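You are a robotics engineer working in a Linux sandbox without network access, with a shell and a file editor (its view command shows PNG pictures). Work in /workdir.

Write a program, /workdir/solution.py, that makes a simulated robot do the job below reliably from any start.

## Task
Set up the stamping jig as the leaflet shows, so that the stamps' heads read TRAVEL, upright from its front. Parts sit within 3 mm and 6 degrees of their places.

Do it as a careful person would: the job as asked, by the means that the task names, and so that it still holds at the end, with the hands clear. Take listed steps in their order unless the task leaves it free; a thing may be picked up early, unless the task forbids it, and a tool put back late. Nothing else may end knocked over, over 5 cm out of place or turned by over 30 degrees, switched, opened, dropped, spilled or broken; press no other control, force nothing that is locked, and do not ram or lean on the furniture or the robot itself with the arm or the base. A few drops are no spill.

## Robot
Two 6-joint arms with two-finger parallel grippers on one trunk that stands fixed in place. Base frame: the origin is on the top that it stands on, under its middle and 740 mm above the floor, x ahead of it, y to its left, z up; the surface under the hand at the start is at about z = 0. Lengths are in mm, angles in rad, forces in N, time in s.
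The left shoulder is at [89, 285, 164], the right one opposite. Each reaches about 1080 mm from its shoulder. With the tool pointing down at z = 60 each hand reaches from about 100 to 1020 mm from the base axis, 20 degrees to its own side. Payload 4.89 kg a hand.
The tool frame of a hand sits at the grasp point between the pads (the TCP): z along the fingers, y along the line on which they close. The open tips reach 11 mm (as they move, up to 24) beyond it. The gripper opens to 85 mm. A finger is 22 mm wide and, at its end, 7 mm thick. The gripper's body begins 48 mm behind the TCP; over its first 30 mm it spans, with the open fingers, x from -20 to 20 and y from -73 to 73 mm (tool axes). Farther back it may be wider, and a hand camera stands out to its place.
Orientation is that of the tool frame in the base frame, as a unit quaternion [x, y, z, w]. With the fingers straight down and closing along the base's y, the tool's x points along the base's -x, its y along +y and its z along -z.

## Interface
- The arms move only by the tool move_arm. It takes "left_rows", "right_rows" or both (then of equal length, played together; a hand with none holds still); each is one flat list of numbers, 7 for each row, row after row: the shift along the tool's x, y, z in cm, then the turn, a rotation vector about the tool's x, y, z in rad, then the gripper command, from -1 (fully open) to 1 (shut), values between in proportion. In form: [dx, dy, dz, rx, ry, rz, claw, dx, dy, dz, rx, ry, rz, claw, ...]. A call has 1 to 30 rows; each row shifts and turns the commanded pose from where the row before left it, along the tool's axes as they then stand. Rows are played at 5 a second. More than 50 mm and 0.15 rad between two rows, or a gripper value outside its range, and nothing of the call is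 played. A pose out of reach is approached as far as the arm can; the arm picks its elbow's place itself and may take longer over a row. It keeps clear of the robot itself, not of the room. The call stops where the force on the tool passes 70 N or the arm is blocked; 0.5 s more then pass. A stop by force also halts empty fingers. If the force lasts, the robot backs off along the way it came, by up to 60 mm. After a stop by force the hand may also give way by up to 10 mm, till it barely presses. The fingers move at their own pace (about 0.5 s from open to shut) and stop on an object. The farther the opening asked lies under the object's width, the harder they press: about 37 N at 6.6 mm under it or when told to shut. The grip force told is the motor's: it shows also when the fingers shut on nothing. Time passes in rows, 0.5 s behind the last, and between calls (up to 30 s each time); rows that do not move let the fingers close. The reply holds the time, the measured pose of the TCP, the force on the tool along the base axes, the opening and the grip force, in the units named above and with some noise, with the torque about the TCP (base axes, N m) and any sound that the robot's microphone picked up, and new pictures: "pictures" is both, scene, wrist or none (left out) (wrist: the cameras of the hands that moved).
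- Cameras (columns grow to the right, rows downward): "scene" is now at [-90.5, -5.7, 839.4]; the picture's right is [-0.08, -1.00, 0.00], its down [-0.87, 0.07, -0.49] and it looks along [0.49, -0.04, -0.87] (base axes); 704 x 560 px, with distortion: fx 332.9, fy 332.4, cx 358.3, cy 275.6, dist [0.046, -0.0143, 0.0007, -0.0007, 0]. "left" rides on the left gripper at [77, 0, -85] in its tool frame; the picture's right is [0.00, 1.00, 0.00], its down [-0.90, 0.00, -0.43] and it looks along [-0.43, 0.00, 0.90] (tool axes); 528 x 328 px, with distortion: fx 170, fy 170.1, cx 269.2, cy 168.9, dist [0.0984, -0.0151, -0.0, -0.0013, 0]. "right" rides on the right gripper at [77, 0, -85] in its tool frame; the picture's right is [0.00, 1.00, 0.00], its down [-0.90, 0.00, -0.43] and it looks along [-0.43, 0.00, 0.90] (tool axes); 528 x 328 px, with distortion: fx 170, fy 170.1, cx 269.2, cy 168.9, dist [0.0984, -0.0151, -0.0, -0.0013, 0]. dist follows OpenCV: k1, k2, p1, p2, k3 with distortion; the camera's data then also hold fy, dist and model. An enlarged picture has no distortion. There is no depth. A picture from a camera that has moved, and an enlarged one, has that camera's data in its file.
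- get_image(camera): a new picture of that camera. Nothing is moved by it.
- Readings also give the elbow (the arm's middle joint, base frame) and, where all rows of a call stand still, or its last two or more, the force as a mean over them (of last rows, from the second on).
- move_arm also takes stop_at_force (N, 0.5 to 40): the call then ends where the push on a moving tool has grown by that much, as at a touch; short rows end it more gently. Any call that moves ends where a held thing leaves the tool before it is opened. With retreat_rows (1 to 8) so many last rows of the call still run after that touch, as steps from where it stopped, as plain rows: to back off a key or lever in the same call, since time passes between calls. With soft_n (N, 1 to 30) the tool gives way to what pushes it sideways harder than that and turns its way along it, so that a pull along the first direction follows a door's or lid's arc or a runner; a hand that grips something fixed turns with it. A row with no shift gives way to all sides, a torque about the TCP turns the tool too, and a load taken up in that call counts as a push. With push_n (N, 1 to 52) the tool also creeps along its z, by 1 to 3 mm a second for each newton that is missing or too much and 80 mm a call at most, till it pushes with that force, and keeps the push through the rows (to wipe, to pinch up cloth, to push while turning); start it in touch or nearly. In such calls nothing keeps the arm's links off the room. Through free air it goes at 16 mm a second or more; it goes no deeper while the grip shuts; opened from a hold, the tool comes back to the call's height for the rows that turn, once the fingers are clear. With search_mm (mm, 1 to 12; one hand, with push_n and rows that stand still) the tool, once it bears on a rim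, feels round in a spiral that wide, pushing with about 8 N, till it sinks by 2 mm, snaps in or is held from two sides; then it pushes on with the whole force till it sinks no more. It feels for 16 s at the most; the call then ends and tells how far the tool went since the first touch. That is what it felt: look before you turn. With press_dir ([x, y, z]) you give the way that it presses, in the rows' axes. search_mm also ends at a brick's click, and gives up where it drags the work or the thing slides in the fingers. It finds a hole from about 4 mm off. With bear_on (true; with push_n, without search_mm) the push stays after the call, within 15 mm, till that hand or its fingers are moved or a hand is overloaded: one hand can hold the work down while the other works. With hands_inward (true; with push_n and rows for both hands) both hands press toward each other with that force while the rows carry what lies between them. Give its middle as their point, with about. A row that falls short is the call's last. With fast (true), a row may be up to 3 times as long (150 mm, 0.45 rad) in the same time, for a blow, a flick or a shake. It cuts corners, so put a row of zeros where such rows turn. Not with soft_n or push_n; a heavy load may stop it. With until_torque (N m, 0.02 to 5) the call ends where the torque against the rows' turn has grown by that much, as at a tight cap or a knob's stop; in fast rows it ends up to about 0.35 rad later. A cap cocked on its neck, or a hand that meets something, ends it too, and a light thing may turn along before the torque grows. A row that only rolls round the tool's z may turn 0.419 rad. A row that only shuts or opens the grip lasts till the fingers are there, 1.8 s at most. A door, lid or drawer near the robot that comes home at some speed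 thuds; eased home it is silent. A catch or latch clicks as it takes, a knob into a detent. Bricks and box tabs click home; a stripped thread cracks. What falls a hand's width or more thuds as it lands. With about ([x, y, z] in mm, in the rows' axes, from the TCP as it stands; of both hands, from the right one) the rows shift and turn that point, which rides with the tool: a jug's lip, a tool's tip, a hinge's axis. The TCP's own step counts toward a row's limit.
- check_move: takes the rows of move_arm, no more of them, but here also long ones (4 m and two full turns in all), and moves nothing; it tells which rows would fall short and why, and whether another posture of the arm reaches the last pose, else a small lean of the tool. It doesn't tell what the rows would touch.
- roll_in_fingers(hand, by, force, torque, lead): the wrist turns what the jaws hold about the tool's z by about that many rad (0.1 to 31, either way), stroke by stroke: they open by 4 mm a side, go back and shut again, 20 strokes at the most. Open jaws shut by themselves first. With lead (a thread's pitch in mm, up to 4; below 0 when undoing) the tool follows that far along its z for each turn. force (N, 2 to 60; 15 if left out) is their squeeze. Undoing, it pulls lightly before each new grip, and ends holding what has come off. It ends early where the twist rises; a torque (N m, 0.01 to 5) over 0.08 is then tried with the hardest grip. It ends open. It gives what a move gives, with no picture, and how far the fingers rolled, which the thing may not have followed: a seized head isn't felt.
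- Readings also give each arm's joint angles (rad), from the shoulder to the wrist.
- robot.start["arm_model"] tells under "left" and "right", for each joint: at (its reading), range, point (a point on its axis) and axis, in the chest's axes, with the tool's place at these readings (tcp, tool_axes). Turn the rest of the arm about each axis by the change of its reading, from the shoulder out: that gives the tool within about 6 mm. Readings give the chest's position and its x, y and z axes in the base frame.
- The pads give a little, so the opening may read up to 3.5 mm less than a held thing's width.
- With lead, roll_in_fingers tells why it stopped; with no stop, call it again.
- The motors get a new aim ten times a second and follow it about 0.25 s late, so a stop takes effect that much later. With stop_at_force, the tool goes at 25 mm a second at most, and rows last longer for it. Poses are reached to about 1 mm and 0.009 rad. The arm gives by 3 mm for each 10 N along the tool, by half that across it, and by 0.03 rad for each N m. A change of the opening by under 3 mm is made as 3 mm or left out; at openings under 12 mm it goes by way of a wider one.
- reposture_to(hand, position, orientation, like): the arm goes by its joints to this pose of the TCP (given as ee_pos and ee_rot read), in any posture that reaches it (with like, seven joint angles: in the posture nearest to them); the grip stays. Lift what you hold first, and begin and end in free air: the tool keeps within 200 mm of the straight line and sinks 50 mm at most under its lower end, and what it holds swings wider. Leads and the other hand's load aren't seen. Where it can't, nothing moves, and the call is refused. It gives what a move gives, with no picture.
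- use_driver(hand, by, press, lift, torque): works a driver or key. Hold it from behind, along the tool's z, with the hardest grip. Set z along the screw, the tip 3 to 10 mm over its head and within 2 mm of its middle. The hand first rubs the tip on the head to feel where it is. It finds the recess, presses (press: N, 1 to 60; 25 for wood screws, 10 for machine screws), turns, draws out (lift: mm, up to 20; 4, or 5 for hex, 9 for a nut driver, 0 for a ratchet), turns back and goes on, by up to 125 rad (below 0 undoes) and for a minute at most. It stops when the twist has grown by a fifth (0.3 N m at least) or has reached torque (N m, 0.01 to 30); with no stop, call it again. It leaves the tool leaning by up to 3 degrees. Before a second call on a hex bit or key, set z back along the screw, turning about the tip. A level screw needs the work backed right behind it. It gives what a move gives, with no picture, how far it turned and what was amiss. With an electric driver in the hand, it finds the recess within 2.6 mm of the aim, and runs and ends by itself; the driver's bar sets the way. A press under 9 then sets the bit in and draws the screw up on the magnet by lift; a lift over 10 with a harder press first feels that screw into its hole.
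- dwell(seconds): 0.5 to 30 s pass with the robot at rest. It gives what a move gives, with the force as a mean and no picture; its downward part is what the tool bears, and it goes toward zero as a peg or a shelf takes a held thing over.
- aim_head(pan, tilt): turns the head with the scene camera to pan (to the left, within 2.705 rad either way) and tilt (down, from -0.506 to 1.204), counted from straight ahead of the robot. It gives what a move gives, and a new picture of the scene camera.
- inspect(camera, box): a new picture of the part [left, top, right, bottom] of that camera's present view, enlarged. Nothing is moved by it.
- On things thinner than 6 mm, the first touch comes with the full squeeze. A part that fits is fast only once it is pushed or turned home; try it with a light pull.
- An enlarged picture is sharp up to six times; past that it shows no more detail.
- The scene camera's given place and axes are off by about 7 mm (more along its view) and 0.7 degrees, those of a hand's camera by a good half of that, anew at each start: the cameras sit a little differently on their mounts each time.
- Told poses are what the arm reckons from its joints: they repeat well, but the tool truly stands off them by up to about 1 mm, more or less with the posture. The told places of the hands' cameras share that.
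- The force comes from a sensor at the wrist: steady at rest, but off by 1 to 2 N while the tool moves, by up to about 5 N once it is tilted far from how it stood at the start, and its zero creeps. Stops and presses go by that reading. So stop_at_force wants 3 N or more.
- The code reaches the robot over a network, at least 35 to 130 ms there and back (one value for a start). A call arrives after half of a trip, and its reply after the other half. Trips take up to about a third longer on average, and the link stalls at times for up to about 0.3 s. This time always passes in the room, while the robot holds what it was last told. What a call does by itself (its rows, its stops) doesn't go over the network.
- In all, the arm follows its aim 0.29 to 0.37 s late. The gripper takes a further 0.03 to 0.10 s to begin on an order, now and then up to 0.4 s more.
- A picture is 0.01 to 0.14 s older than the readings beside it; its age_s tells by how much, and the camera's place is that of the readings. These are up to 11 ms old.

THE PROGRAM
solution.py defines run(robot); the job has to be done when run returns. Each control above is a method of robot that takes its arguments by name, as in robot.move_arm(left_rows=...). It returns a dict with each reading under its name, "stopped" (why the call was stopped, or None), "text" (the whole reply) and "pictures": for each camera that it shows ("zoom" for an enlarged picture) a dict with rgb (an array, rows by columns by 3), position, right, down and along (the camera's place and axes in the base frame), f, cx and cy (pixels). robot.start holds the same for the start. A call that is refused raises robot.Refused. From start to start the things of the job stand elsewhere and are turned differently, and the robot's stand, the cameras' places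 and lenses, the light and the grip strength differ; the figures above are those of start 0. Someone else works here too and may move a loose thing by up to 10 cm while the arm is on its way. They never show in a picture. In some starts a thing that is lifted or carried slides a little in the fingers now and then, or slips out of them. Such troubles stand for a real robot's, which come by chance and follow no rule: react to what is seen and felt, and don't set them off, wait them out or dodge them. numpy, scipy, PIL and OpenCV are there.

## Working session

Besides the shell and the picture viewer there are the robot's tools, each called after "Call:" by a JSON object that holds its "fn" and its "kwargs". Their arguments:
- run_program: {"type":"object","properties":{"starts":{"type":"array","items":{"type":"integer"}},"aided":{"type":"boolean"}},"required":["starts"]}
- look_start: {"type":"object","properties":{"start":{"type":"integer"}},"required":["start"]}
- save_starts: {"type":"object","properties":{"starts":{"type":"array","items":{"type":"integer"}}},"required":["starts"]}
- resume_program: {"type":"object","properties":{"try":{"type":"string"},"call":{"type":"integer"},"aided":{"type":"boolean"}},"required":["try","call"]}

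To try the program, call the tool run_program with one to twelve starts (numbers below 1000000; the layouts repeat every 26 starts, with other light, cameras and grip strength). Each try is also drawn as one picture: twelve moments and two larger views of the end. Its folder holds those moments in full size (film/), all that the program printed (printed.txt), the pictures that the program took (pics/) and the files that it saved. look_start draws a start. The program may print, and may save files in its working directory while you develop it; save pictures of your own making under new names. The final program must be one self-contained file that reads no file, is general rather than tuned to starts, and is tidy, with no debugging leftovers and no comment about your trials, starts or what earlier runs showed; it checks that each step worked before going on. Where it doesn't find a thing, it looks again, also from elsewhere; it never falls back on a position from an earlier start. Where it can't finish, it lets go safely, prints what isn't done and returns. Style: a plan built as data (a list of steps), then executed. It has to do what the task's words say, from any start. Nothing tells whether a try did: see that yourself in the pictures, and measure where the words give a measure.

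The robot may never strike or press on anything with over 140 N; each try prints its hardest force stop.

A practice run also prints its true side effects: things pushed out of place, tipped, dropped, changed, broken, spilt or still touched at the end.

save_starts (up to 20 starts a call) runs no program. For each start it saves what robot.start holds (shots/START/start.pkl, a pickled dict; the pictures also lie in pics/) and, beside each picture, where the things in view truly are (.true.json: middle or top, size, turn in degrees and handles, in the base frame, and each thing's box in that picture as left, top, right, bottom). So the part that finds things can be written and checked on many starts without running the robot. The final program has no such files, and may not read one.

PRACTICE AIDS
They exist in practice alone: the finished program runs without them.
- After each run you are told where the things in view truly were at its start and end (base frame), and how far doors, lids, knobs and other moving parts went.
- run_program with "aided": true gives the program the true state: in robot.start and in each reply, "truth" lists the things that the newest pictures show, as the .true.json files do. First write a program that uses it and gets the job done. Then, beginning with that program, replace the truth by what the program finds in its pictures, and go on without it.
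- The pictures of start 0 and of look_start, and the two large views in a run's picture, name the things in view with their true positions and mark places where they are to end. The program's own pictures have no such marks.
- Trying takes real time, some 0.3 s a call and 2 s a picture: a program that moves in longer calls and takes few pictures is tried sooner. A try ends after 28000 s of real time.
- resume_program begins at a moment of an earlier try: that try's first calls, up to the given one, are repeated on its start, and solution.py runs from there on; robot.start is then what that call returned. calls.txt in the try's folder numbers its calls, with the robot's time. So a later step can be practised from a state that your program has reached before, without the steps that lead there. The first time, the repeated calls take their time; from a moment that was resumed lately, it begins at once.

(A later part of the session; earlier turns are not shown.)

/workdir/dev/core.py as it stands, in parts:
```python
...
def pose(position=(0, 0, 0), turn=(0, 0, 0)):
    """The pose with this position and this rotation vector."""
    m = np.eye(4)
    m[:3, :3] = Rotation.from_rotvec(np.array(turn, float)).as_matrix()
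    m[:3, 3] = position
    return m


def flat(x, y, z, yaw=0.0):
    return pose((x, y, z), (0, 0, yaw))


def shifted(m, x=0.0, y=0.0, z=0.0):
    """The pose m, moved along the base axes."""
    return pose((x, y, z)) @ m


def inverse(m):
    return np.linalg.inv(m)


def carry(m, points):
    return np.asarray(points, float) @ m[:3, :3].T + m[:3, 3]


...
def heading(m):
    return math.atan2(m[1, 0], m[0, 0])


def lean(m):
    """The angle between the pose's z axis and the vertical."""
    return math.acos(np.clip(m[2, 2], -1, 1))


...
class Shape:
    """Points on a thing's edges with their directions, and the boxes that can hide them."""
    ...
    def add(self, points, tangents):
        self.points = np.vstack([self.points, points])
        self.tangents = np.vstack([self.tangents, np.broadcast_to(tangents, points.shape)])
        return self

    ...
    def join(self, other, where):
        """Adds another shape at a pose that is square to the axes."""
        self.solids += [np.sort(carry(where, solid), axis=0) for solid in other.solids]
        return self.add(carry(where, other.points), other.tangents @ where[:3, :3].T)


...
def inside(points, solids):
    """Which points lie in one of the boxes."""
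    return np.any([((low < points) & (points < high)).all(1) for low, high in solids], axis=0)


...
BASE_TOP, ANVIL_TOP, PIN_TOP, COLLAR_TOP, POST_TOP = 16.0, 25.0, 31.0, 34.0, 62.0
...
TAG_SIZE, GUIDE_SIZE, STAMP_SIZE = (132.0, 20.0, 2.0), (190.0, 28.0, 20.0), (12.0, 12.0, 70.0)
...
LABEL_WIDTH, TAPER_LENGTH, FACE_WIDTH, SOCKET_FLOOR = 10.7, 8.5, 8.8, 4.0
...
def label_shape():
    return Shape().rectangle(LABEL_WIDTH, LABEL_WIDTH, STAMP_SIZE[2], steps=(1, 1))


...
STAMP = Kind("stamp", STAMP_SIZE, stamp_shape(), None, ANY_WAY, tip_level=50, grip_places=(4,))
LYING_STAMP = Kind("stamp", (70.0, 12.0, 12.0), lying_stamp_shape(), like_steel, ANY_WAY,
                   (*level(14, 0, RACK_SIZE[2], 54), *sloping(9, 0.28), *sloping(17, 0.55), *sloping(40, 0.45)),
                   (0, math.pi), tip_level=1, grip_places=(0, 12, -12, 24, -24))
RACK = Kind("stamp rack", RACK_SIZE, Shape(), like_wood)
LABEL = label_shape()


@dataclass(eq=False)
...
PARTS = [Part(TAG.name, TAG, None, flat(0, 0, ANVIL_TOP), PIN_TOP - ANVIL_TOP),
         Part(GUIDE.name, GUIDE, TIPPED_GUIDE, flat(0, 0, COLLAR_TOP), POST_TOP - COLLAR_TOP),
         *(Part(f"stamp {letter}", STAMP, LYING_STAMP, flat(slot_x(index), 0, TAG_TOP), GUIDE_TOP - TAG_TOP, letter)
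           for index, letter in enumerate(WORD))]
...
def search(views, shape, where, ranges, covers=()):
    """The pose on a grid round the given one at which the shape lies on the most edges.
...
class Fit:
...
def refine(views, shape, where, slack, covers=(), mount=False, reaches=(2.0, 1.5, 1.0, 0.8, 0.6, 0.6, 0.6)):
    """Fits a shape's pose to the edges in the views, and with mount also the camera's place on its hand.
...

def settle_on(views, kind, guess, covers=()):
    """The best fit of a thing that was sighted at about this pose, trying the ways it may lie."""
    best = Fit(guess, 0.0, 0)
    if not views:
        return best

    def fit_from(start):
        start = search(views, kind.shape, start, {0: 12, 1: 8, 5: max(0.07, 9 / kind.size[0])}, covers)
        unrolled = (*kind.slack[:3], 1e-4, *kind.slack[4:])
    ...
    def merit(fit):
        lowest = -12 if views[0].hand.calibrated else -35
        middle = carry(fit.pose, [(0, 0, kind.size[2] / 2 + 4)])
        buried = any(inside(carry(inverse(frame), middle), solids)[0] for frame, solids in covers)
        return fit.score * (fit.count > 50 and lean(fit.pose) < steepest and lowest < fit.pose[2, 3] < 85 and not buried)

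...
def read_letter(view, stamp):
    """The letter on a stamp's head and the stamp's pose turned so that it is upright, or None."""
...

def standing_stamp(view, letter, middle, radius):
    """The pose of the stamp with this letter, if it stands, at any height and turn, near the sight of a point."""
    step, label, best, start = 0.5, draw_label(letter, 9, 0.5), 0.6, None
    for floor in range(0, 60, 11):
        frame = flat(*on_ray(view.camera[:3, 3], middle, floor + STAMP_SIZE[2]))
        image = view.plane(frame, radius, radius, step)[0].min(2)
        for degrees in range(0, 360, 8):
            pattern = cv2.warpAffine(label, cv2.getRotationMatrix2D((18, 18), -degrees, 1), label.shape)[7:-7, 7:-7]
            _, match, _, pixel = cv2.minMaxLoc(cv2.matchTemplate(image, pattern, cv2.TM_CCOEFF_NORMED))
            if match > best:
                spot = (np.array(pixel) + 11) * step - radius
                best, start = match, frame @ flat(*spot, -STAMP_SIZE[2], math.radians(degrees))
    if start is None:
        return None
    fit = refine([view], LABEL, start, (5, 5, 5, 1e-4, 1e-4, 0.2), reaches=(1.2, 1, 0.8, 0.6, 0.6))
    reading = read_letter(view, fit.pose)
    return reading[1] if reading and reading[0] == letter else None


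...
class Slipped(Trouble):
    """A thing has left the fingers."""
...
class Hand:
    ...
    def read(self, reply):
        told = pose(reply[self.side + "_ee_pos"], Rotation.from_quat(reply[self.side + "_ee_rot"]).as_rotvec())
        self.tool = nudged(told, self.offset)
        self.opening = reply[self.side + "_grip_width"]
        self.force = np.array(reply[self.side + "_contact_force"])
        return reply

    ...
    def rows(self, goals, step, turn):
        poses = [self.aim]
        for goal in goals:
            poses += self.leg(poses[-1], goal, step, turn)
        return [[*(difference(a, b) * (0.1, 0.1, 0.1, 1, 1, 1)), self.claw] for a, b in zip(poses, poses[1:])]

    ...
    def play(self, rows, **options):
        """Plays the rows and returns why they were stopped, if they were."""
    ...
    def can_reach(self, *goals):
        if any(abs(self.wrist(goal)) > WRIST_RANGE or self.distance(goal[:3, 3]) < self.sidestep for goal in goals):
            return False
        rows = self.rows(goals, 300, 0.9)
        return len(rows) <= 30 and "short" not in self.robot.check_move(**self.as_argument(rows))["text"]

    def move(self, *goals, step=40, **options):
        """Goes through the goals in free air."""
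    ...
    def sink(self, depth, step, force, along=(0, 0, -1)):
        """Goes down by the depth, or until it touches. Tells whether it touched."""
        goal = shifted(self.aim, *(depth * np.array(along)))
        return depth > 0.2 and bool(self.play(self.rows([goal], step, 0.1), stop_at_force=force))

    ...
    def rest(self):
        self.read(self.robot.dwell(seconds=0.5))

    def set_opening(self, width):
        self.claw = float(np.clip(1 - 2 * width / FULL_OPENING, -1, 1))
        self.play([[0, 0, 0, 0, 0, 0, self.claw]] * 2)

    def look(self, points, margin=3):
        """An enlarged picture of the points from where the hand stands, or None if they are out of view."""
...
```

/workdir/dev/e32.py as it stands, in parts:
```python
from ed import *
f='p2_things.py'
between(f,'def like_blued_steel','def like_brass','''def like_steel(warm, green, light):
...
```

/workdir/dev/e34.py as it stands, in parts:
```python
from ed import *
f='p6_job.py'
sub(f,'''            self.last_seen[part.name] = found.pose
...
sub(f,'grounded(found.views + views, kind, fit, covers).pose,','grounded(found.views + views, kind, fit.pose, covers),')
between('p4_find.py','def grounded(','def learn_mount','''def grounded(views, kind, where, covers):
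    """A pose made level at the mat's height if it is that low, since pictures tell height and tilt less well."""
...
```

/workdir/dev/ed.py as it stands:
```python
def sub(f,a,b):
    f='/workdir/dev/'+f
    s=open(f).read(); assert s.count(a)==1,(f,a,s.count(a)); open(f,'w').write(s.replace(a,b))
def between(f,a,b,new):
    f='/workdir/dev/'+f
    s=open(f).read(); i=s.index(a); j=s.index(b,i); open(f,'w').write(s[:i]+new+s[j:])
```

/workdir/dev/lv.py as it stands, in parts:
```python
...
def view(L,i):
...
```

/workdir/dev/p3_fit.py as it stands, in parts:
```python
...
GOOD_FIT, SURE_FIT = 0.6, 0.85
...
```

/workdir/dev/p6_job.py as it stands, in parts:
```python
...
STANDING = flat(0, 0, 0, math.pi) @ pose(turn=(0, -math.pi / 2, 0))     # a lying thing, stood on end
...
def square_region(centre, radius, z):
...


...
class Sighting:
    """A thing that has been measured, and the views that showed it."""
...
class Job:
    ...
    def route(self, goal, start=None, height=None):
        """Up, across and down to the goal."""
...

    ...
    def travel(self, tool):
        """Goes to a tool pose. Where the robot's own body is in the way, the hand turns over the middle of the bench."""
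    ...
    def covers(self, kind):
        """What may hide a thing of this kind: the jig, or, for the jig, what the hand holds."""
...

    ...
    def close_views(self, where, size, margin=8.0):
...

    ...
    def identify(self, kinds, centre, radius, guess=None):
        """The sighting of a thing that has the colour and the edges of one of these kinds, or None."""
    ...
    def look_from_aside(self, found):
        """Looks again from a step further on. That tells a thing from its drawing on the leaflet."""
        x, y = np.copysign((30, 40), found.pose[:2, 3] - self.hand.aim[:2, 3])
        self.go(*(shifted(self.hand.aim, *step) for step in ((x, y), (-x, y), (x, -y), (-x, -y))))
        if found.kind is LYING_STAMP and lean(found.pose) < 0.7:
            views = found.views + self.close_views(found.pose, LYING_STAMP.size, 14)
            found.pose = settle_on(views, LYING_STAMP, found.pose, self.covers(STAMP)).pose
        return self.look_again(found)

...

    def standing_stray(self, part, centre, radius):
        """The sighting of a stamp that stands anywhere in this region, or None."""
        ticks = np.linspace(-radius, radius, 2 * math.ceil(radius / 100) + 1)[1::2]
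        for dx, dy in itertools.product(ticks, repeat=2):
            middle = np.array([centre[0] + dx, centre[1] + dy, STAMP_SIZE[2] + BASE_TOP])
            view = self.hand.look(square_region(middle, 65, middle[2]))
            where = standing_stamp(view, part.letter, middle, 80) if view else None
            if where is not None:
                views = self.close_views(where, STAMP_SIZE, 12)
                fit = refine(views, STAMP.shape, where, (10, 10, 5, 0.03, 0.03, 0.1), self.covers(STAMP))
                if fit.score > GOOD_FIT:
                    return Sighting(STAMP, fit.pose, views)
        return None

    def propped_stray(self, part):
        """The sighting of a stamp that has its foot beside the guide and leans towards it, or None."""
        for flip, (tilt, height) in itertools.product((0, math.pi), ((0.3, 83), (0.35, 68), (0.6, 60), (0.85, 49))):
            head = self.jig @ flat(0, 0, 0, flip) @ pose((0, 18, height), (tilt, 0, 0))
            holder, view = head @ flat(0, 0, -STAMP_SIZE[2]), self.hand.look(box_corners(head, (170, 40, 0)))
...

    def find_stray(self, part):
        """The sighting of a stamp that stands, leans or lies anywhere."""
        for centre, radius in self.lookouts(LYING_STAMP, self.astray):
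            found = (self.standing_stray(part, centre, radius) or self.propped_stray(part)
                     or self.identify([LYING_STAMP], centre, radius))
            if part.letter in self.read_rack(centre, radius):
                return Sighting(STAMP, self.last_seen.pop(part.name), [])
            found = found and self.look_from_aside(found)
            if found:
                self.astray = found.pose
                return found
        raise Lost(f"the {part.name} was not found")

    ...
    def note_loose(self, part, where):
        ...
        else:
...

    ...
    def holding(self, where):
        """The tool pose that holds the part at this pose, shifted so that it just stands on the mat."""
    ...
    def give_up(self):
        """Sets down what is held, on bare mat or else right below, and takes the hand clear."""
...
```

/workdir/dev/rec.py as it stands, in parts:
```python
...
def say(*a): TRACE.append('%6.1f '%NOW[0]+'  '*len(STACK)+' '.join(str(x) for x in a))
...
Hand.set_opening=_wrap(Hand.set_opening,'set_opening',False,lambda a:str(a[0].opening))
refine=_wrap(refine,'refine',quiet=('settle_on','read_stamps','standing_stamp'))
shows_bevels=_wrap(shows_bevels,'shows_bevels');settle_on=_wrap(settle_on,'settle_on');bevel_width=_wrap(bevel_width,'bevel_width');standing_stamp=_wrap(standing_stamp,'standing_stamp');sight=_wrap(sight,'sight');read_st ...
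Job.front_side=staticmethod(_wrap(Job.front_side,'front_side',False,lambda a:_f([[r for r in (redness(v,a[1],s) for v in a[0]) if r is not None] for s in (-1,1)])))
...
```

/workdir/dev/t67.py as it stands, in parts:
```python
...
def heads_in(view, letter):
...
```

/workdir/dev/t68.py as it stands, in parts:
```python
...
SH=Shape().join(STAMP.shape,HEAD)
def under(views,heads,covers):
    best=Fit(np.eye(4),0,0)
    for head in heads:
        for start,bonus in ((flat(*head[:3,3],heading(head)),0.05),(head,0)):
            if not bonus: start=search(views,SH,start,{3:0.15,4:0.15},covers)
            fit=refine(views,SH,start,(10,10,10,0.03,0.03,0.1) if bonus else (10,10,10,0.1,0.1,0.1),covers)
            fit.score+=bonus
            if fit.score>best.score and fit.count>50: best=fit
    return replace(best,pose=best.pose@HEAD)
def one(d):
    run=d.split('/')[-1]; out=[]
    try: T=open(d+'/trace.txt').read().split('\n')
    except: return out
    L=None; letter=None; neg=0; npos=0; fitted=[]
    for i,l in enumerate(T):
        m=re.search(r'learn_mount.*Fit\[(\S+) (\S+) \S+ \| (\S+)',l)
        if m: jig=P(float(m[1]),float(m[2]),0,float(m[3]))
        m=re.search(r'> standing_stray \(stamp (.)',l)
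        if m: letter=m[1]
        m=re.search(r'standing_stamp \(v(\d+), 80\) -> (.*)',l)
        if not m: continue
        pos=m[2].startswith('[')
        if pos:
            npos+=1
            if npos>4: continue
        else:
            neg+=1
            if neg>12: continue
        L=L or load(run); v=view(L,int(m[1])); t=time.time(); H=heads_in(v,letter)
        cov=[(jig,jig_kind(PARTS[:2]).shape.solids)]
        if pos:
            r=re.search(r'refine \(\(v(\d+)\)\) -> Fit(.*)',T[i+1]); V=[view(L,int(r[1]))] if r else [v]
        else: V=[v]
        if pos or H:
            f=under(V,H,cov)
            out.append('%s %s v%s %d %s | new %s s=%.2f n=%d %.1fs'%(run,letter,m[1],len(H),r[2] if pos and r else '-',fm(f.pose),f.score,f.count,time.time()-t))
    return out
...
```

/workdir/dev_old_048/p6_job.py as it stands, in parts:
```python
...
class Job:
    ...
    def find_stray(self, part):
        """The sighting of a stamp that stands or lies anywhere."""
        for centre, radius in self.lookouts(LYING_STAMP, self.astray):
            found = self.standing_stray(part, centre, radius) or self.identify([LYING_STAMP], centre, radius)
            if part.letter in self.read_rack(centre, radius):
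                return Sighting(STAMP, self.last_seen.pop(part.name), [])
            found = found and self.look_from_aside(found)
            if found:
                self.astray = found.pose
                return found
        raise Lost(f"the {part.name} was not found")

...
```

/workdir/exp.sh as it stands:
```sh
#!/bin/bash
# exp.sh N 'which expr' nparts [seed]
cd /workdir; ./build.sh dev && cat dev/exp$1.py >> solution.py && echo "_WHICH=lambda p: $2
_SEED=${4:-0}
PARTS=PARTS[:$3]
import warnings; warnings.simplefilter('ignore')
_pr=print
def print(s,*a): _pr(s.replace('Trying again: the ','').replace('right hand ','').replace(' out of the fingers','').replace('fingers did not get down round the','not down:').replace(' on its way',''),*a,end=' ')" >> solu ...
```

```bash
cd /workdir/dev; python3 - <<'E'
from ed import sub
import re
f='p4_find.py'
s=open(f).read()
i=s.index('def standing_stamp(')
s=s[:i]+'''def labels_in(view, letter):
    """The poses that the pale squares with this letter in a view may have, at any slant."""
    square = LABEL_WIDTH / 2 * np.array([(-1.0, 1, 0), (1, 1, 0), (1, -1, 0), (-1, -1, 0)])
    lens = np.array([[view.focal, 0, view.centre[0]], [0, view.focal, view.centre[1]], [0, 0, 1]])
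    for pale in (40, 55, 75, 100, 130, 165, 205):
        for outline in cv2.findContours(np.uint8(view.image.min(2) > pale), cv2.RETR_LIST, cv2.CHAIN_APPROX_SIMPLE)[0]:
            hull = cv2.convexHull(outline)
            corners = np.float64(cv2.approxPolyDP(hull, 0.06 * cv2.arcLength(hull, True), True))
            if len(corners) != 4 or cv2.contourArea(hull) < 100:
                continue
            _, turns, shifts, _ = cv2.solvePnPGeneric(square, corners, lens, None, flags=cv2.SOLVEPNP_IPPE_SQUARE)
            for turn, shift in zip(turns, shifts):
                reading = read_letter(view, view.camera @ pose(shift.ravel(), turn.ravel()) @ HEAD_TO_FOOT)
                if reading and reading[0] == letter:
                    start = reading[1] @ inverse(HEAD_TO_FOOT)
                    yield refine([view], Shape().join(LABEL, HEAD_TO_FOOT), start, (5, 5, 30, 0.3, 0.3, 0.2)).pose


def stamp_under(views, labels, covers):
    """The best fit of a stamp, upright or leaning, whose head is one of these labels."""
    shape, fits = Shape().join(STAMP.shape, HEAD_TO_FOOT), []
    for label in labels:
        upright, leaning = flat(*label[:3, 3], heading(label)), search(views, shape, label, {3: 0.15, 4: 0.15}, covers)
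        for start, sway, favour in ((upright, 0.01, 1.2), (leaning, 0.1, 1.0)):
            fit = refine(views, shape, start, (10, 10, 10, sway, sway, 0.1), covers)
            fit.pose = fit.pose @ HEAD_TO_FOOT
            if fit.pose[2, 3] > -9 and not is_buried(carry(fit.pose, [(0, 0, 12), (0, 0, 60)]), covers):
                fits.append((favour * fit.score * fit.count, fit))
    return max(fits, key=lambda item: item[0])[1] if fits else Fit(np.eye(4), 0.0, 0)
'''
open(f,'w').write(s)
sub(f,'''        middle = carry(fit.pose, [(0, 0, kind.size[2] / 2 + 4)])
        buried = any(inside(carry(inverse(frame), middle), solids)[0] for frame, solids in covers)
''','''        buried = is_buried(carry(fit.pose, [(0, 0, kind.size[2] / 2 + 4)]), covers)
''')
sub(f,'''def settle_on(views''','''def is_buried(points, covers):
    return any(inside(carry(inverse(frame), points), solids).any() for frame, solids in covers)


def settle_on(views''')
sub('p2_things.py','''LABEL = label_shape()
''','''LABEL = label_shape()
HEAD_TO_FOOT = flat(0, 0, -STAMP_SIZE[2])
''')
E
sed -i "s/standing_stamp=_wrap(standing_stamp,'standing_stamp');/stamp_under=_wrap(stamp_under,'stamp_under');/; s/'read_stamps','standing_stamp'))/'read_stamps','stamp_under'))/" rec.py
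cd ..; cat dev/p[1-9]_*.py > dev/core.py
python3 - <<'E'
s=open('/workdir/dev/t68.py').read()
s=s.replace('H=heads_in(v,letter)','H=list(labels_in(v,letter))').replace('under(V,H,cov)','stamp_under(V,H,cov)').replace('def under(','def under0(').replace('Pool(8)','Pool(2)')
open('/workdir/dev/t69.py','w').write(s)
E
OMP_NUM_THREADS=1 python3 dev/t69.py 027 031 033 043 044 045 048 | sed 's/\.[0-9]\([] ]\)/\1/g' | grep -v " - | new .* s=0.[0-5]" | cut -c1-130
```

```text
027_20 A v358 8 [131 156 -4 | 174 0 0] s=0.87 n=191  | new [131 156 -3 | 174 0 0] s=0.86 n=191 0.9s
027_20 V v369 10 [253 25 -2 | 141 -0 0] s=0.94 n=189  | new [253 25 -3 | 141 -0 0] s=0.94 n=189 1.2s
027_20 E v382 8 [253 129 12 | -176 -0 0] s=0.99 n=150  | new [253 129 12 | -176 -0 0] s=0.99 n=150 1.5s
027_20 L v515 6 [129 155 -1 | -1 -0 -0] s=0.92 n=188  | new [129 155 -2 | -1 -0 -0] s=0.94 n=188 0.7s
027_24 T v104 4 [130 154 -2 | 88 0 -0] s=0.89 n=188  | new [129 155 -3 | 88 0 -0] s=0.93 n=188 0.5s
027_24 R v116 10 [221 203 4 | 95 -0 -0] s=0.80 n=165  | new [222 206 -2 | 96 0 0] s=0.90 n=164 1.4s
027_24 A v151 6 [130 154 -2 | 178 -0 0] s=0.95 n=188  | new [130 154 -2 | 178 -0 0] s=0.95 n=188 0.6s
027_24 V v206 6 [129 155 -2 | 88 0 -0] s=0.88 n=197  | new [129 155 -3 | 88 0 -0] s=0.88 n=197 0.7s
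031_1 T v157 6 [130 152 -3 | 177 0 0] s=0.82 n=197  | new [130 152 -4 | 177 0 0] s=0.85 n=197 0.8s
031_7 T v242 8 [130 -137 -1 | -1 0 0] s=0.86 n=197  | new [131 -137 -3 | -0 0 0] s=0.90 n=197 0.7s
031_7 R v350 8 [133 43 -2 | 0 -0 0] s=0.94 n=185  | new [133 43 -2 | 0 -0 0] s=0.95 n=185 0.8s
031_7 A v468 8 [129 -72 1 | 89 0 -0] s=0.94 n=189  | new [130 -73 -1 | 90 -0 0] s=0.94 n=189 0.9s
033_1 T v148 4 [304 53 -3 | -131 -0 0] s=0.89 n=197  | new [304 53 -4 | -131 -0 0] s=0.90 n=197 0.6s
033_1 R v211 8 [131 153 -2 | 176 -0 0] s=0.89 n=188  | new [131 153 -2 | 176 -0 0] s=0.89 n=188 0.9s
033_1 A v341 8 [132 214 -1 | -0 0 0] s=0.94 n=191  | new [132 214 -1 | -0 0 0] s=0.94 n=191 0.7s
033_10 T v231 6 [130 92 -1 | 178 -0 -0] s=0.90 n=189  | new [130 92 -1 | 178 -0 -0] s=0.90 n=189 0.6s
033_10 R v266 10 [197 160 -0 | -92 -0 -0] s=0.96 n=161  | new [199 160 -5 | -92 0 0] s=0.89 n=161 1.3s
033_10 A v310 8 [128 154 -3 | 179 -0 0] s=0.95 n=188  | new [128 154 -3 | 178 -0 0] s=0.96 n=188 0.8s
033_7 T v153 10 [225 158 -3 | -178 -0 0] s=0.91 n=188  | new [225 158 -2 | -178 -0 0] s=0.93 n=188 0.9s
043_35 R v64 6 - | new [294 36 0 | -125 -0 0] s=0.73 n=181 1.0s
043_35 R v65 6 - | new [293 34 2 | -125 -0 0] s=0.75 n=178 0.9s
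043_35 R v66 6 [294 36 -0 | -125 -0 0] s=0.90 n=184  | new [294 36 -0 | -125 -0 0] s=0.91 n=184 1.7s
043_35 E v87 2 [293 209 0 | -93 -1 0] s=0.76 n=188  | new [292 211 1 | -92 -0 -0] s=0.69 n=189 0.6s
043_37 R v54 6 [289 269 2 | 178 -0 0] s=0.75 n=191  | new [291 269 2 | 178 0 0] s=0.75 n=191 1.9s
044_38 T v59 6 [291 194 1 | -90 0 0] s=0.68 n=189  | new [291 194 1 | -90 0 0] s=0.68 n=189 0.9s
044_38 T v64 4 [291 194 1 | -90 0 0] s=0.70 n=189  | new [291 194 0 | -90 0 0] s=0.71 n=189 0.8s
044_47 T v49 6 [342 189 1 | -89 -1 0] s=0.82 n=189  | new [341 190 0 | -89 -0 0] s=0.81 n=189 2.3s
045_53 A v69 6 [334 281 1 | 0 -1 0] s=0.81 n=188  | new [332 281 1 | 0 0 -0] s=0.74 n=189 1.4s
045_53 A v114 6 [131 215 -1 | -91 -0 -0] s=0.94 n=158  | new [131 215 -1 | -91 -0 -0] s=0.95 n=158 0.6s
045_62 T v58 6 [343 141 0 | -92 -0 0] s=0.82 n=188  | new [343 141 0 | -92 -0 -0] s=0.82 n=188 2.0s
045_62 R v68 8 [349 220 2 | 177 0 -0] s=0.84 n=188  | new [348 220 2 | 177 0 -0] s=0.84 n=189 2.5s
045_62 A v78 8 [286 186 1 | -2 -0 -0] s=0.74 n=189  | new [286 186 1 | -2 0 -0] s=0.75 n=189 1.5s
048_12 T v197 10 [130 156 -2 | -0 -0 0] s=1.00 n=185  | new [131 156 -2 | -0 -0 -0] s=1.00 n=185 1.0s
048_12 A v268 4 [131 219 -1 | -179 0 0] s=0.93 n=189  | new [131 219 -1 | -179 0 0] s=0.93 n=189 0.5s
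048_2 T v110 8 [207 68 -2 | -90 0 -0] s=0.93 n=189  | new [207 68 -2 | -91 0 -0] s=0.94 n=189 1.1s
048_2 T v120 10 [260 70 27 | -91 1 -0] s=0.85 n=137  | new [283 3 52 | -107 -56 31] s=0.62 n=116 0.7s
048_2 T v132 10 [260 70 27 | -91 1 -0] s=0.88 n=136  | new [283 4 51 | -106 -55 30] s=0.65 n=116 0.8s
048_2 T v144 10 [259 70 28 | -91 1 -0] s=0.90 n=137  | new [274 4 50 | -104 -56 21] s=0.68 n=100 0.9s
048_4 T v121 20 - | new [211 123 0 | -95 20 -30] s=0.72 n=187 1.1s
048_4 T v123 20 - | new [211 123 1 | -94 21 -30] s=0.70 n=194 1.2s
048_4 T v139 16 - | new [209 122 2 | -95 21 -29] s=0.82 n=183 1.1s
048_4 T v142 16 - | new [209 121 -1 | -97 22 -30] s=0.74 n=126 1.1s
048_4 T v177 22 [243 97 -2 | -95 0 2] s=0.57 n=115  | new [174 120 9 | -95 16 -58] s=0.73 n=100 2.1s
048_4 T v206 16 [236 90 2 | -91 0 -4] s=0.62 n=149  | new [210 125 0 | -96 19 -29] s=0.81 n=178 1.2s
048_4 T v216 22 [242 97 -3 | -95 0 1] s=0.52 n=122  | new [176 127 6 | -99 17 -57] s=0.77 n=91 2.0s
048_4 T v325 10 [242 95 -10 | -88 -1 1] s=0.56 n=114  | new [209 123 0 | -95 21 -29] s=0.89 n=193 1.1s
048_5 T v136 6 [289 190 -0 | -90 -1 0] s=0.85 n=188  | new [288 193 0 | -90 -0 -0] s=0.78 n=188 2.2s
048_5 T v167 8 - | new [222 212 12 | -173 61 10] s=0.65 n=110 1.0s
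048_5 T v193 6 [130 154 -0 | 0 0 -0] s=0.97 n=159  | new [130 154 -0 | 0 0 -0] s=0.97 n=160 0.6s
048_5 T v226 12 [130 156 -2 | -88 -0 -0] s=0.97 n=188  | new [130 156 -2 | -88 -0 -0] s=0.97 n=188 1.0s
048_5 A v289 10 [162 43 -3 | 102 0 0] s=0.94 n=188  | new [162 43 -3 | 102 0 0] s=0.96 n=188 1.0s
048_8 T v150 8 [129 157 -3 | -0 0 -0] s=0.98 n=185  | new [129 157 -3 | -0 0 -0] s=0.94 n=197 0.7s
048_8 A v167 6 - | new [314 114 25 | -27 -53 34] s=0.73 n=164 0.8s
048_8 A v168 6 - | new [315 111 33 | -31 -56 37] s=0.70 n=166 1.1s
048_8 A v212 6 [130 158 -1 | -1 -0 -0] s=0.89 n=188  | new [130 158 -2 | -1 -0 -0] s=0.90 n=188 0.7s
```

```bash
cd /workdir/dev; python3 - <<'E'
from ed import sub
f='p4_find.py'
sub(f,'''            if fit.pose[2, 3] > -9 and not is_buried(carry(fit.pose, [(0, 0, 12), (0, 0, 60)]), covers):
''','''            if fit.pose[2, 3] > -9 and lean(fit.pose) < 0.9 and not is_buried(carry(fit.pose, (0, 0, 4)), covers):
''')
sub(f,'''def is_buried(points, covers):
    return any(inside(carry(inverse(frame), points), solids).any() for frame, solids in covers)
''','''def is_buried(point, covers):
    return any(inside(carry(inverse(frame), [point]), solids)[0] for frame, solids in covers)
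''')
sub(f,'''is_buried(carry(fit.pose, [(0, 0, kind.size[2] / 2 + 4)]), covers)''','''is_buried(carry(fit.pose, (0, 0, kind.size[2] / 2 + 4)), covers)''')
f='p6_job.py'
s=open(f).read()
i=s.index('    def standing_stray('); j=s.index('    def find_stray(')
s=s[:i]+'''    def standing_stray(self, part, centre, radius):
        """The sighting of a stamp that stands anywhere in this region, or None. One that leans far counts as lying."""
        ticks = np.linspace(-radius, radius, 2 * math.ceil(radius / 100) + 1)[1::2]
        for dx, dy in itertools.product(ticks, repeat=2):
            middle = np.array([centre[0] + dx, centre[1] + dy, STAMP_SIZE[2] + BASE_TOP])
            view = self.hand.look(square_region(middle, 65, middle[2]))
            labels = list(labels_in(view, part.letter)) if view else []
            rough = stamp_under([view], labels, self.covers(STAMP))
            views = self.close_views(rough.pose, STAMP_SIZE, 14) if rough.count else []
            fit = stamp_under(views, labels, self.covers(STAMP))
            if fit.score > GOOD_FIT and lean(fit.pose) < 0.3:
                return Sighting(STAMP, fit.pose, views)
            if fit.score > GOOD_FIT:
                sides = (fit.pose @ flat(0, 0, STAMP_SIZE[2] / 2, quarter * math.pi / 2) @ STANDING for quarter in range(4))
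                return Sighting(LYING_STAMP, min(sides, key=lean) @ flat(0, 0, -STAMP_SIZE[0] / 2), views)
        return None

'''+s[j:]
open(f,'w').write(s)
sub(f,'''            found = (self.standing_stray(part, centre, radius) or self.propped_stray(part)
                     or self.identify([LYING_STAMP], centre, radius))
''','''            found = self.standing_stray(part, centre, radius) or self.identify([LYING_STAMP], centre, radius)
''')
sub(f,'''lean(found.pose) < 0.7:
            views = found.views''','''lean(found.pose) < 0.65:
            views = found.views''')
E
cat > exp12.py <<'E'

# practice only: stands each chosen stamp beside the jig and topples it towards the guide
import random as _random
_put=Job.put; _done=set()
def _put2(job,part):
    if part.name in _done or not _WHICH(part): return _put(job,part)
    _done.add(part.name); h=job.hand
    rnd=_random.Random(int(h.lens['f']*1000)+sum(map(ord,part.name))+_SEED)
    x=rnd.uniform(5,55); skew=rnd.uniform(-0.35,0.35); y=rnd.uniform(44,58)
    for side in sorted((1,-1),key=lambda s:(job.jig@flat(x,s*y))[0,3]):
        where=job.jig@flat(x,side*y,0,skew); tool=job.holding(where)
        if h.can_reach(*job.route(tool)): break
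    job.travel(shifted(tool,z=20)); h.sink(30,1.5,4); h.set_opening(20); job.held=None; job.note_loose(part,where)
    h.move(shifted(h.aim,z=10),step=5); h.play(h.rows([shifted(h.aim,*(where[:3,1]*-side*24))],3,0.1),stop_at_force=6); h.rest()
    h.move(shifted(h.aim,z=60),step=10); h.rest()
    T=[(t['centre'],t.get('tilt')) for t in h.robot.get_image(camera='right').get('truth',[]) if 'stamp' in t['name'] and t['name'][7:9]==part.letter.lower()+' ']
    say('EXP truth',T); print('<%s>'%T)
    raise Slipped('x')
Job.put=_put2
_inst=Job.install
def _inst2(job,part):
    try: _inst(job,part)
    except Trouble as t:
        if not part.letter: raise
        print('GAVE UP',part.name,t); job.astray=None; job.give_up(); PARTS.remove(part); job.blocks=0
Job.install=_inst2
E
cd ..; ./exp.sh 12 'bool(p.letter)' 4; sed -n '/^def search/,/^GOOD/p' dev/p3_fit.py | grep -n "edges_in\|argmax"
```

```text
13:    for edges in edges_in(views, shape, where, 0.75 * sum(sizes.values()), covers):
18:    best = grid[merit.argmax()]
```

Call:
{"fn": "run_program", "kwargs": {"starts": [0,2,4,8], "aided": true}}

```text
start 0: the program ran to its end; ended at 200 s after 177 calls; force stops 0; side effects: sj stamp t is still touched; picture: runs/049_start0/film.png
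truly, at the start (base frame, mm): stamping jig middle [241.0, -8.0, 31.0], turned 140.0 degrees; long brass tag middle [225.0, -240.0, 20.0], turned -101.0 degrees; stamp guide middle [297.0, -254.0, 20.0], turned -101.0 degrees; letter e stamp middle [230.0, 257.0, 39.0], turned -90.0 degrees; letter a stamp middle [230.0, 181.0, 39.0], turned 0.0 degrees; letter l stamp middle [290.0, 257.0, 39.0], turned -90.0 degrees; letter r stamp middle [290.0, 219.0, 39.0], turned -180.0 degrees; letter v stamp middle [290.0, 181.0, 39.0], turned -90.0 degrees; letter t stamp middle [290.0, 143.0, 39.0], turned -90.0 degrees; stamping jig leaflet middle [484.0, -27.0, 133.0], turned -91.0 degrees; copper wire spool middle [575.0, 575.0, 24.0], turned 90.0 degrees; brass wire spool middle [560.0, 660.0, 24.0], turned 90.0 degrees; letter k stamp middle [230.0, 219.0, 39.0], turned -90.0 degrees; stamp rack middle [260.0, 200.0, 14.0], turned -90.0 degrees; duster middle [218.0, 499.0, 23.0], its own corners [[254.0, 523.0, 1.0], [197.0, 582.0, 1.0], [240.0, 588.0, 28.0], [169.0, 419.0, 1.0]], 18% lying open; jig parts board middle [262.0, -247.0, 10.0], turned -101.0 degrees
truly, at the end (base frame, mm): stamping jig middle [241.0, -8.0, 31.0], turned 140.0 degrees; long brass tag middle [241.0, -8.0, 26.0], turned -40.0 degrees; stamp guide middle [241.0, -9.0, 44.0], turned -40.0 degrees; letter e stamp middle [230.0, 257.0, 39.0], turned -90.0 degrees; letter a stamp middle [230.0, 181.0, 39.0], turned 0.0 degrees; letter l stamp middle [290.0, 257.0, 39.0], turned -90.0 degrees; letter r stamp middle [290.0, 219.0, 39.0], turned 180.0 degrees; letter v stamp middle [290.0, 181.0, 39.0], turned -90.0 degrees; letter t stamp middle [289.0, 143.0, 69.0], turned -90.0 degrees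; letter f stamp middle [230.0, 143.0, 39.0], turned -90.0 degrees; stamp rack middle [260.0, 200.0, 14.0], turned -90.0 degrees; letter k stamp middle [230.0, 219.0, 39.0], turned -90.0 degrees; stamping jig leaflet middle [484.0, -27.0, 133.0], turned -91.0 degrees; duster middle [218.0, 499.0, 23.0], its own corners [[254.0, 523.0, 1.0], [197.0, 582.0, 1.0], [240.0, 588.0, 28.0], [169.0, 419.0, 1.0]], 18% lying open; jig parts board middle [262.0, -247.0, 10.0], turned -101.0 degrees
n(*a,**k)
           ~~^^^^^^^^
  File "solution.py", line 1802, in install
    self.attempt(part, after_mishap=patience < PATIENCE)
    ~~~~~~~~~~~~^^^^^^^^^^^^^^^^^^^^^^^^^^^^^^^^^^^^^^^^
  File "solution.py", line 1790, in attempt
    self.put(part)
    ~~~~~~~~^^^^^^
  File "solution.py", line 1952, in _put2
    for side in sorted((1,-1),key=lambda s:(job.jig@flat(x,s*y))[0,3]):
                ~~~~~~^^^^^^^^^^^^^^^^^^^^^^^^^^^^^^^^^^^^^^^^^^^^^^^^
  File "solution.py", line 1952, in <lambda>
    for side in sorted((1,-1),key=lambda s:(job.jig@flat(x,s*y))[0,3]):
                                                    ~~~~^^^^^^^
TypeError: flat() missing 1 required positional argument: 'z'

start 2: the program ran to its end; ended at 210 s after 185 calls; force stops 0; side effects: sj stamp t is still touched; picture: runs/049_start2/film.png
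truly, at the start (base frame, mm): stamping jig middle [260.0, 30.0, 31.0], turned -90.0 degrees; long brass tag middle [223.0, -211.0, 20.0], turned -98.0 degrees; stamp guide middle [297.0, -222.0, 20.0], turned -98.0 degrees; letter e stamp middle [230.0, 307.0, 39.0], turned -90.0 degrees; letter a stamp middle [230.0, 231.0, 39.0], turned 0.0 degrees; letter l stamp middle [290.0, 307.0, 39.0], turned -90.0 degrees; letter r stamp middle [290.0, 269.0, 39.0], turned -180.0 degrees; letter v stamp middle [290.0, 231.0, 39.0], turned -90.0 degrees; letter t stamp middle [290.0, 193.0, 39.0], turned -90.0 degrees; stamping jig leaflet middle [481.0, 80.0, 133.0], turned -89.0 degrees; copper wire spool middle [575.0, 625.0, 24.0], turned 90.0 degrees; brass wire spool middle [560.0, 710.0, 24.0], turned 90.0 degrees; jig parts board middle [261.0, -217.0, 10.0], turned -98.0 degrees; letter f stamp middle [230.0, 193.0, 39.0], turned -90.0 degrees; stamp rack middle [260.0, 250.0, 14.0], turned -90.0 degrees; letter k stamp middle [230.0, 269.0, 39.0], turned -90.0 degrees
truly, at the end (base frame, mm): stamping jig middle [260.0, 30.0, 31.0], turned -90.0 degrees; long brass tag middle [261.0, 30.0, 26.0], turned -90.0 degrees; stamp guide middle [260.0, 30.0, 44.0], turned -90.0 degrees; letter e stamp middle [230.0, 307.0, 39.0], turned -90.0 degrees; letter a stamp middle [230.0, 231.0, 39.0], turned 0.0 degrees; letter l stamp middle [290.0, 307.0, 39.0], turned -90.0 degrees; letter r stamp middle [290.0, 269.0, 39.0], turned 180.0 degrees; letter v stamp middle [290.0, 231.0, 39.0], turned -90.0 degrees; letter t stamp middle [291.0, 193.0, 69.0], turned -90.0 degrees; letter f stamp middle [230.0, 193.0, 39.0], turned -90.0 degrees; stamp rack middle [260.0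, 250.0, 14.0], turned -90.0 degrees; letter k stamp middle [230.0, 269.0, 39.0], turned -90.0 degrees; stamping jig leaflet middle [481.0, 80.0, 133.0], turned -89.0 degrees; duster middle [218.0, 549.0, 23.0], its own corners [[254.0, 573.0, 1.0], [197.0, 632.0, 1.0], [240.0, 638.0, 28.0], [169.0, 469.0, 1.0]], 18% lying open; jig parts board middle [262.0, -217.0, 10.0], turned -98.0 degrees
n(*a,**k)
           ~~^^^^^^^^
  File "solution.py", line 1802, in install
    self.attempt(part, after_mishap=patience < PATIENCE)
    ~~~~~~~~~~~~^^^^^^^^^^^^^^^^^^^^^^^^^^^^^^^^^^^^^^^^
  File "solution.py", line 1790, in attempt
    self.put(part)
    ~~~~~~~~^^^^^^
  File "solution.py", line 1952, in _put2
    for side in sorted((1,-1),key=lambda s:(job.jig@flat(x,s*y))[0,3]):
                ~~~~~~^^^^^^^^^^^^^^^^^^^^^^^^^^^^^^^^^^^^^^^^^^^^^^^^
  File "solution.py", line 1952, in <lambda>
    for side in sorted((1,-1),key=lambda s:(job.jig@flat(x,s*y))[0,3]):
                                                    ~~~~^^^^^^^
TypeError: flat() missing 1 required positional argument: 'z'

start 4: the program ran to its end; ended at 199 s after 177 calls; force stops 0; side effects: sj stamp t is still touched; picture: runs/049_start4/film.png
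truly, at the start (base frame, mm): stamping jig middle [260.0, 80.0, 31.0], turned -90.0 degrees; long brass tag middle [228.0, -164.0, 20.0], turned -82.0 degrees; stamp guide middle [349.0, -148.0, 17.0], turned 106.0 degrees; letter e stamp middle [230.0, 357.0, 39.0], turned -90.0 degrees; letter a stamp middle [230.0, 281.0, 39.0], turned 0.0 degrees; letter l stamp middle [290.0, 357.0, 39.0], turned -90.0 degrees; letter r stamp middle [290.0, 319.0, 39.0], turned -180.0 degrees; letter v stamp middle [290.0, 281.0, 39.0], turned -90.0 degrees; letter t stamp middle [290.0, 243.0, 39.0], turned -90.0 degrees; stamping jig leaflet middle [516.0, 119.0, 133.0], turned -94.0 degrees; letter k stamp middle [230.0, 319.0, 39.0], turned -90.0 degrees; stamp rack middle [260.0, 300.0, 14.0], turned -90.0 degrees; duster middle [218.0, 599.0, 23.0], its own corners [[254.0, 623.0, 1.0], [197.0, 682.0, 1.0], [240.0, 688.0, 28.0], [169.0, 519.0, 1.0]], 18% lying open; copper wire spool middle [575.0, 675.0, 24.0], turned 90.0 degrees; letter f stamp middle [230.0, 243.0, 39.0], turned -90.0 degrees; brass wire spool middle [560.0, 760.0, 24.0], turned 90.0 degrees
truly, at the end (base frame, mm): stamping jig middle [260.0, 80.0, 31.0], turned -90.0 degrees; long brass tag middle [261.0, 81.0, 26.0], turned -90.0 degrees; stamp guide middle [260.0, 80.0, 44.0], turned 90.0 degrees; letter e stamp middle [230.0, 357.0, 39.0], turned -90.0 degrees; letter a stamp middle [230.0, 281.0, 39.0], turned 0.0 degrees; letter l stamp middle [290.0, 357.0, 39.0], turned -90.0 degrees; letter r stamp middle [290.0, 319.0, 39.0], turned 180.0 degrees; letter v stamp middle [290.0, 281.0, 39.0], turned -90.0 degrees; letter t stamp middle [289.0, 243.0, 69.0], turned -90.0 degrees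; letter f stamp middle [230.0, 243.0, 39.0], turned -90.0 degrees; stamp rack middle [260.0, 300.0, 14.0], turned -90.0 degrees; letter k stamp middle [230.0, 319.0, 39.0], turned -90.0 degrees; stamping jig leaflet middle [516.0, 119.0, 133.0], turned -94.0 degrees; duster middle [218.0, 599.0, 23.0], its own corners [[254.0, 623.0, 1.0], [197.0, 682.0, 1.0], [240.0, 688.0, 28.0], [169.0, 519.0, 1.0]], 18% lying open; jig parts board middle [266.0, -158.0, 10.0], turned -82.0 degrees
n(*a,**k)
           ~~^^^^^^^^
  File "solution.py", line 1802, in install
    self.attempt(part, after_mishap=patience < PATIENCE)
    ~~~~~~~~~~~~^^^^^^^^^^^^^^^^^^^^^^^^^^^^^^^^^^^^^^^^
  File "solution.py", line 1790, in attempt
    self.put(part)
    ~~~~~~~~^^^^^^
  File "solution.py", line 1952, in _put2
    for side in sorted((1,-1),key=lambda s:(job.jig@flat(x,s*y))[0,3]):
                ~~~~~~^^^^^^^^^^^^^^^^^^^^^^^^^^^^^^^^^^^^^^^^^^^^^^^^
  File "solution.py", line 1952, in <lambda>
    for side in sorted((1,-1),key=lambda s:(job.jig@flat(x,s*y))[0,3]):
                                                    ~~~~^^^^^^^
TypeError: flat() missing 1 required positional argument: 'z'

start 8: the program ran to its end; ended at 213 s after 192 calls; force stops 0; side effects: sj stamp t is still touched; picture: runs/049_start8/film.png
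truly, at the start (base frame, mm): stamping jig middle [300.0, -5.0, 31.0], turned 47.0 degrees; long brass tag middle [275.0, -270.0, 20.0], turned -89.0 degrees; stamp guide middle [372.0, -245.0, 20.0], turned 105.0 degrees; letter e stamp middle [280.0, 257.0, 39.0], turned -90.0 degrees; letter a stamp middle [280.0, 181.0, 39.0], turned 0.0 degrees; letter l stamp middle [340.0, 257.0, 39.0], turned -90.0 degrees; letter r stamp middle [340.0, 219.0, 39.0], turned -180.0 degrees; letter v stamp middle [340.0, 181.0, 39.0], turned -90.0 degrees; letter t stamp middle [340.0, 143.0, 39.0], turned -90.0 degrees; stamping jig leaflet middle [554.0, -39.0, 133.0], turned -90.0 degrees; letter k stamp middle [280.0, 219.0, 39.0], turned -90.0 degrees; stamp rack middle [310.0, 200.0, 14.0], turned -90.0 degrees; letter f stamp middle [280.0, 143.0, 39.0], turned -90.0 degrees; duster middle [268.0, 499.0, 23.0], its own corners [[304.0, 523.0, 1.0], [247.0, 582.0, 1.0], [290.0, 588.0, 28.0], [219.0, 419.0, 1.0]], 18% lying open; copper wire spool middle [625.0, 575.0, 24.0], turned 90.0 degrees; jig parts board middle [313.0, -269.0, 10.0], turned -89.0 degrees
truly, at the end (base frame, mm): stamping jig middle [300.0, -5.0, 31.0], turned 47.0 degrees; long brass tag middle [300.0, -4.0, 26.0], turned -133.0 degrees; stamp guide middle [300.0, -5.0, 44.0], turned -133.0 degrees; letter e stamp middle [280.0, 257.0, 39.0], turned -90.0 degrees; letter a stamp middle [280.0, 181.0, 39.0], turned 0.0 degrees; letter l stamp middle [340.0, 257.0, 39.0], turned -90.0 degrees; letter r stamp middle [340.0, 219.0, 39.0], turned -180.0 degrees; letter v stamp middle [340.0, 181.0, 39.0], turned -90.0 degrees; letter t stamp middle [341.0, 142.0, 69.0], turned -90.0 degrees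; letter f stamp middle [280.0, 143.0, 39.0], turned -90.0 degrees; stamp rack middle [310.0, 200.0, 14.0], turned -90.0 degrees; letter k stamp middle [280.0, 219.0, 39.0], turned -90.0 degrees; stamping jig leaflet middle [554.0, -39.0, 133.0], turned -90.0 degrees; duster middle [268.0, 499.0, 23.0], its own corners [[304.0, 523.0, 1.0], [247.0, 582.0, 1.0], [290.0, 588.0, 28.0], [219.0, 419.0, 1.0]], 18% lying open; jig parts board middle [314.0, -269.0, 10.0], turned -89.0 degrees
n(*a,**k)
           ~~^^^^^^^^
  File "solution.py", line 1802, in install
    self.attempt(part, after_mishap=patience < PATIENCE)
    ~~~~~~~~~~~~^^^^^^^^^^^^^^^^^^^^^^^^^^^^^^^^^^^^^^^^
  File "solution.py", line 1790, in attempt
    self.put(part)
    ~~~~~~~~^^^^^^
  File "solution.py", line 1952, in _put2
    for side in sorted((1,-1),key=lambda s:(job.jig@flat(x,s*y))[0,3]):
                ~~~~~~^^^^^^^^^^^^^^^^^^^^^^^^^^^^^^^^^^^^^^^^^^^^^^^^
  File "solution.py", line 1952, in <lambda>
    for side in sorted((1,-1),key=lambda s:(job.jig@flat(x,s*y))[0,3]):
                                                    ~~~~^^^^^^^
TypeError: flat() missing 1 required positional argument: 'z'
```

```bash
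cd /workdir; cat exp.sh build.sh; cat dev/exp12.py; wc -l dev/p*.py; ls runs | tail -5
```

```text
#!/bin/bash
# exp.sh N 'which expr' nparts [seed]
cd /workdir; ./build.sh dev && cat dev/exp$1.py >> solution.py && echo "_WHICH=lambda p: $2
_SEED=${4:-0}
PARTS=PARTS[:$3]
import warnings; warnings.simplefilter('ignore')
_pr=print
def print(s,*a): _pr(s.replace('Trying again: the ','').replace('right hand ','').replace(' out of the fingers','').replace('fingers did not get down round the','not down:').replace(' on its way',''),*a,end=' ')" >> solution.py && python3 -c "import solution"
#!/bin/bash
# build.sh [dev]: concatenates the parts; with dev also the recorder
cd /workdir; cat dev/p[1-9]_*.py > dev/core.py; cp dev/core.py solution.py
[ "$1" = dev ] && cat dev/rec.py >> solution.py
python3 -c "import solution"

# practice only: stands each chosen stamp beside the jig and topples it towards the guide
import random as _random
_put=Job.put; _done=set()
def _put2(job,part):
    if part.name in _done or not _WHICH(part): return _put(job,part)
    _done.add(part.name); h=job.hand
    rnd=_random.Random(int(h.lens['f']*1000)+sum(map(ord,part.name))+_SEED)
    x=rnd.uniform(5,55); skew=rnd.uniform(-0.35,0.35); y=rnd.uniform(44,58)
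    for side in sorted((1,-1),key=lambda s:(job.jig@flat(x,s*y))[0,3]):
        where=job.jig@flat(x,side*y,0,skew); tool=job.holding(where)
        if h.can_reach(*job.route(tool)): break
    job.travel(shifted(tool,z=20)); h.sink(30,1.5,4); h.set_opening(20); job.held=None; job.note_loose(part,where)
    h.move(shifted(h.aim,z=10),step=5); h.play(h.rows([shifted(h.aim,*(where[:3,1]*-side*24))],3,0.1),stop_at_force=6); h.rest()
    h.move(shifted(h.aim,z=60),step=10); h.rest()
    T=[(t['centre'],t.get('tilt')) for t in h.robot.get_image(camera='right').get('truth',[]) if 'stamp' in t['name'] and t['name'][7:9]==part.letter.lower()+' ']
    say('EXP truth',T); print('<%s>'%T)
    raise Slipped('x')
Job.put=_put2
_inst=Job.install
def _inst2(job,part):
    try: _inst(job,part)
    except Trouble as t:
        if not part.letter: raise
        print('GAVE UP',part.name,t); job.astray=None; job.give_up(); PARTS.remove(part); job.blocks=0
Job.install=_inst2
  148 dev/p1_geometry.py
  220 dev/p2_things.py
  170 dev/p3_fit.py
  302 dev/p4_find.py
  212 dev/p5_hand.py
  823 dev/p6_job.py
 1875 total
048_start8
049_start0
049_start2
049_start4
049_start8
```

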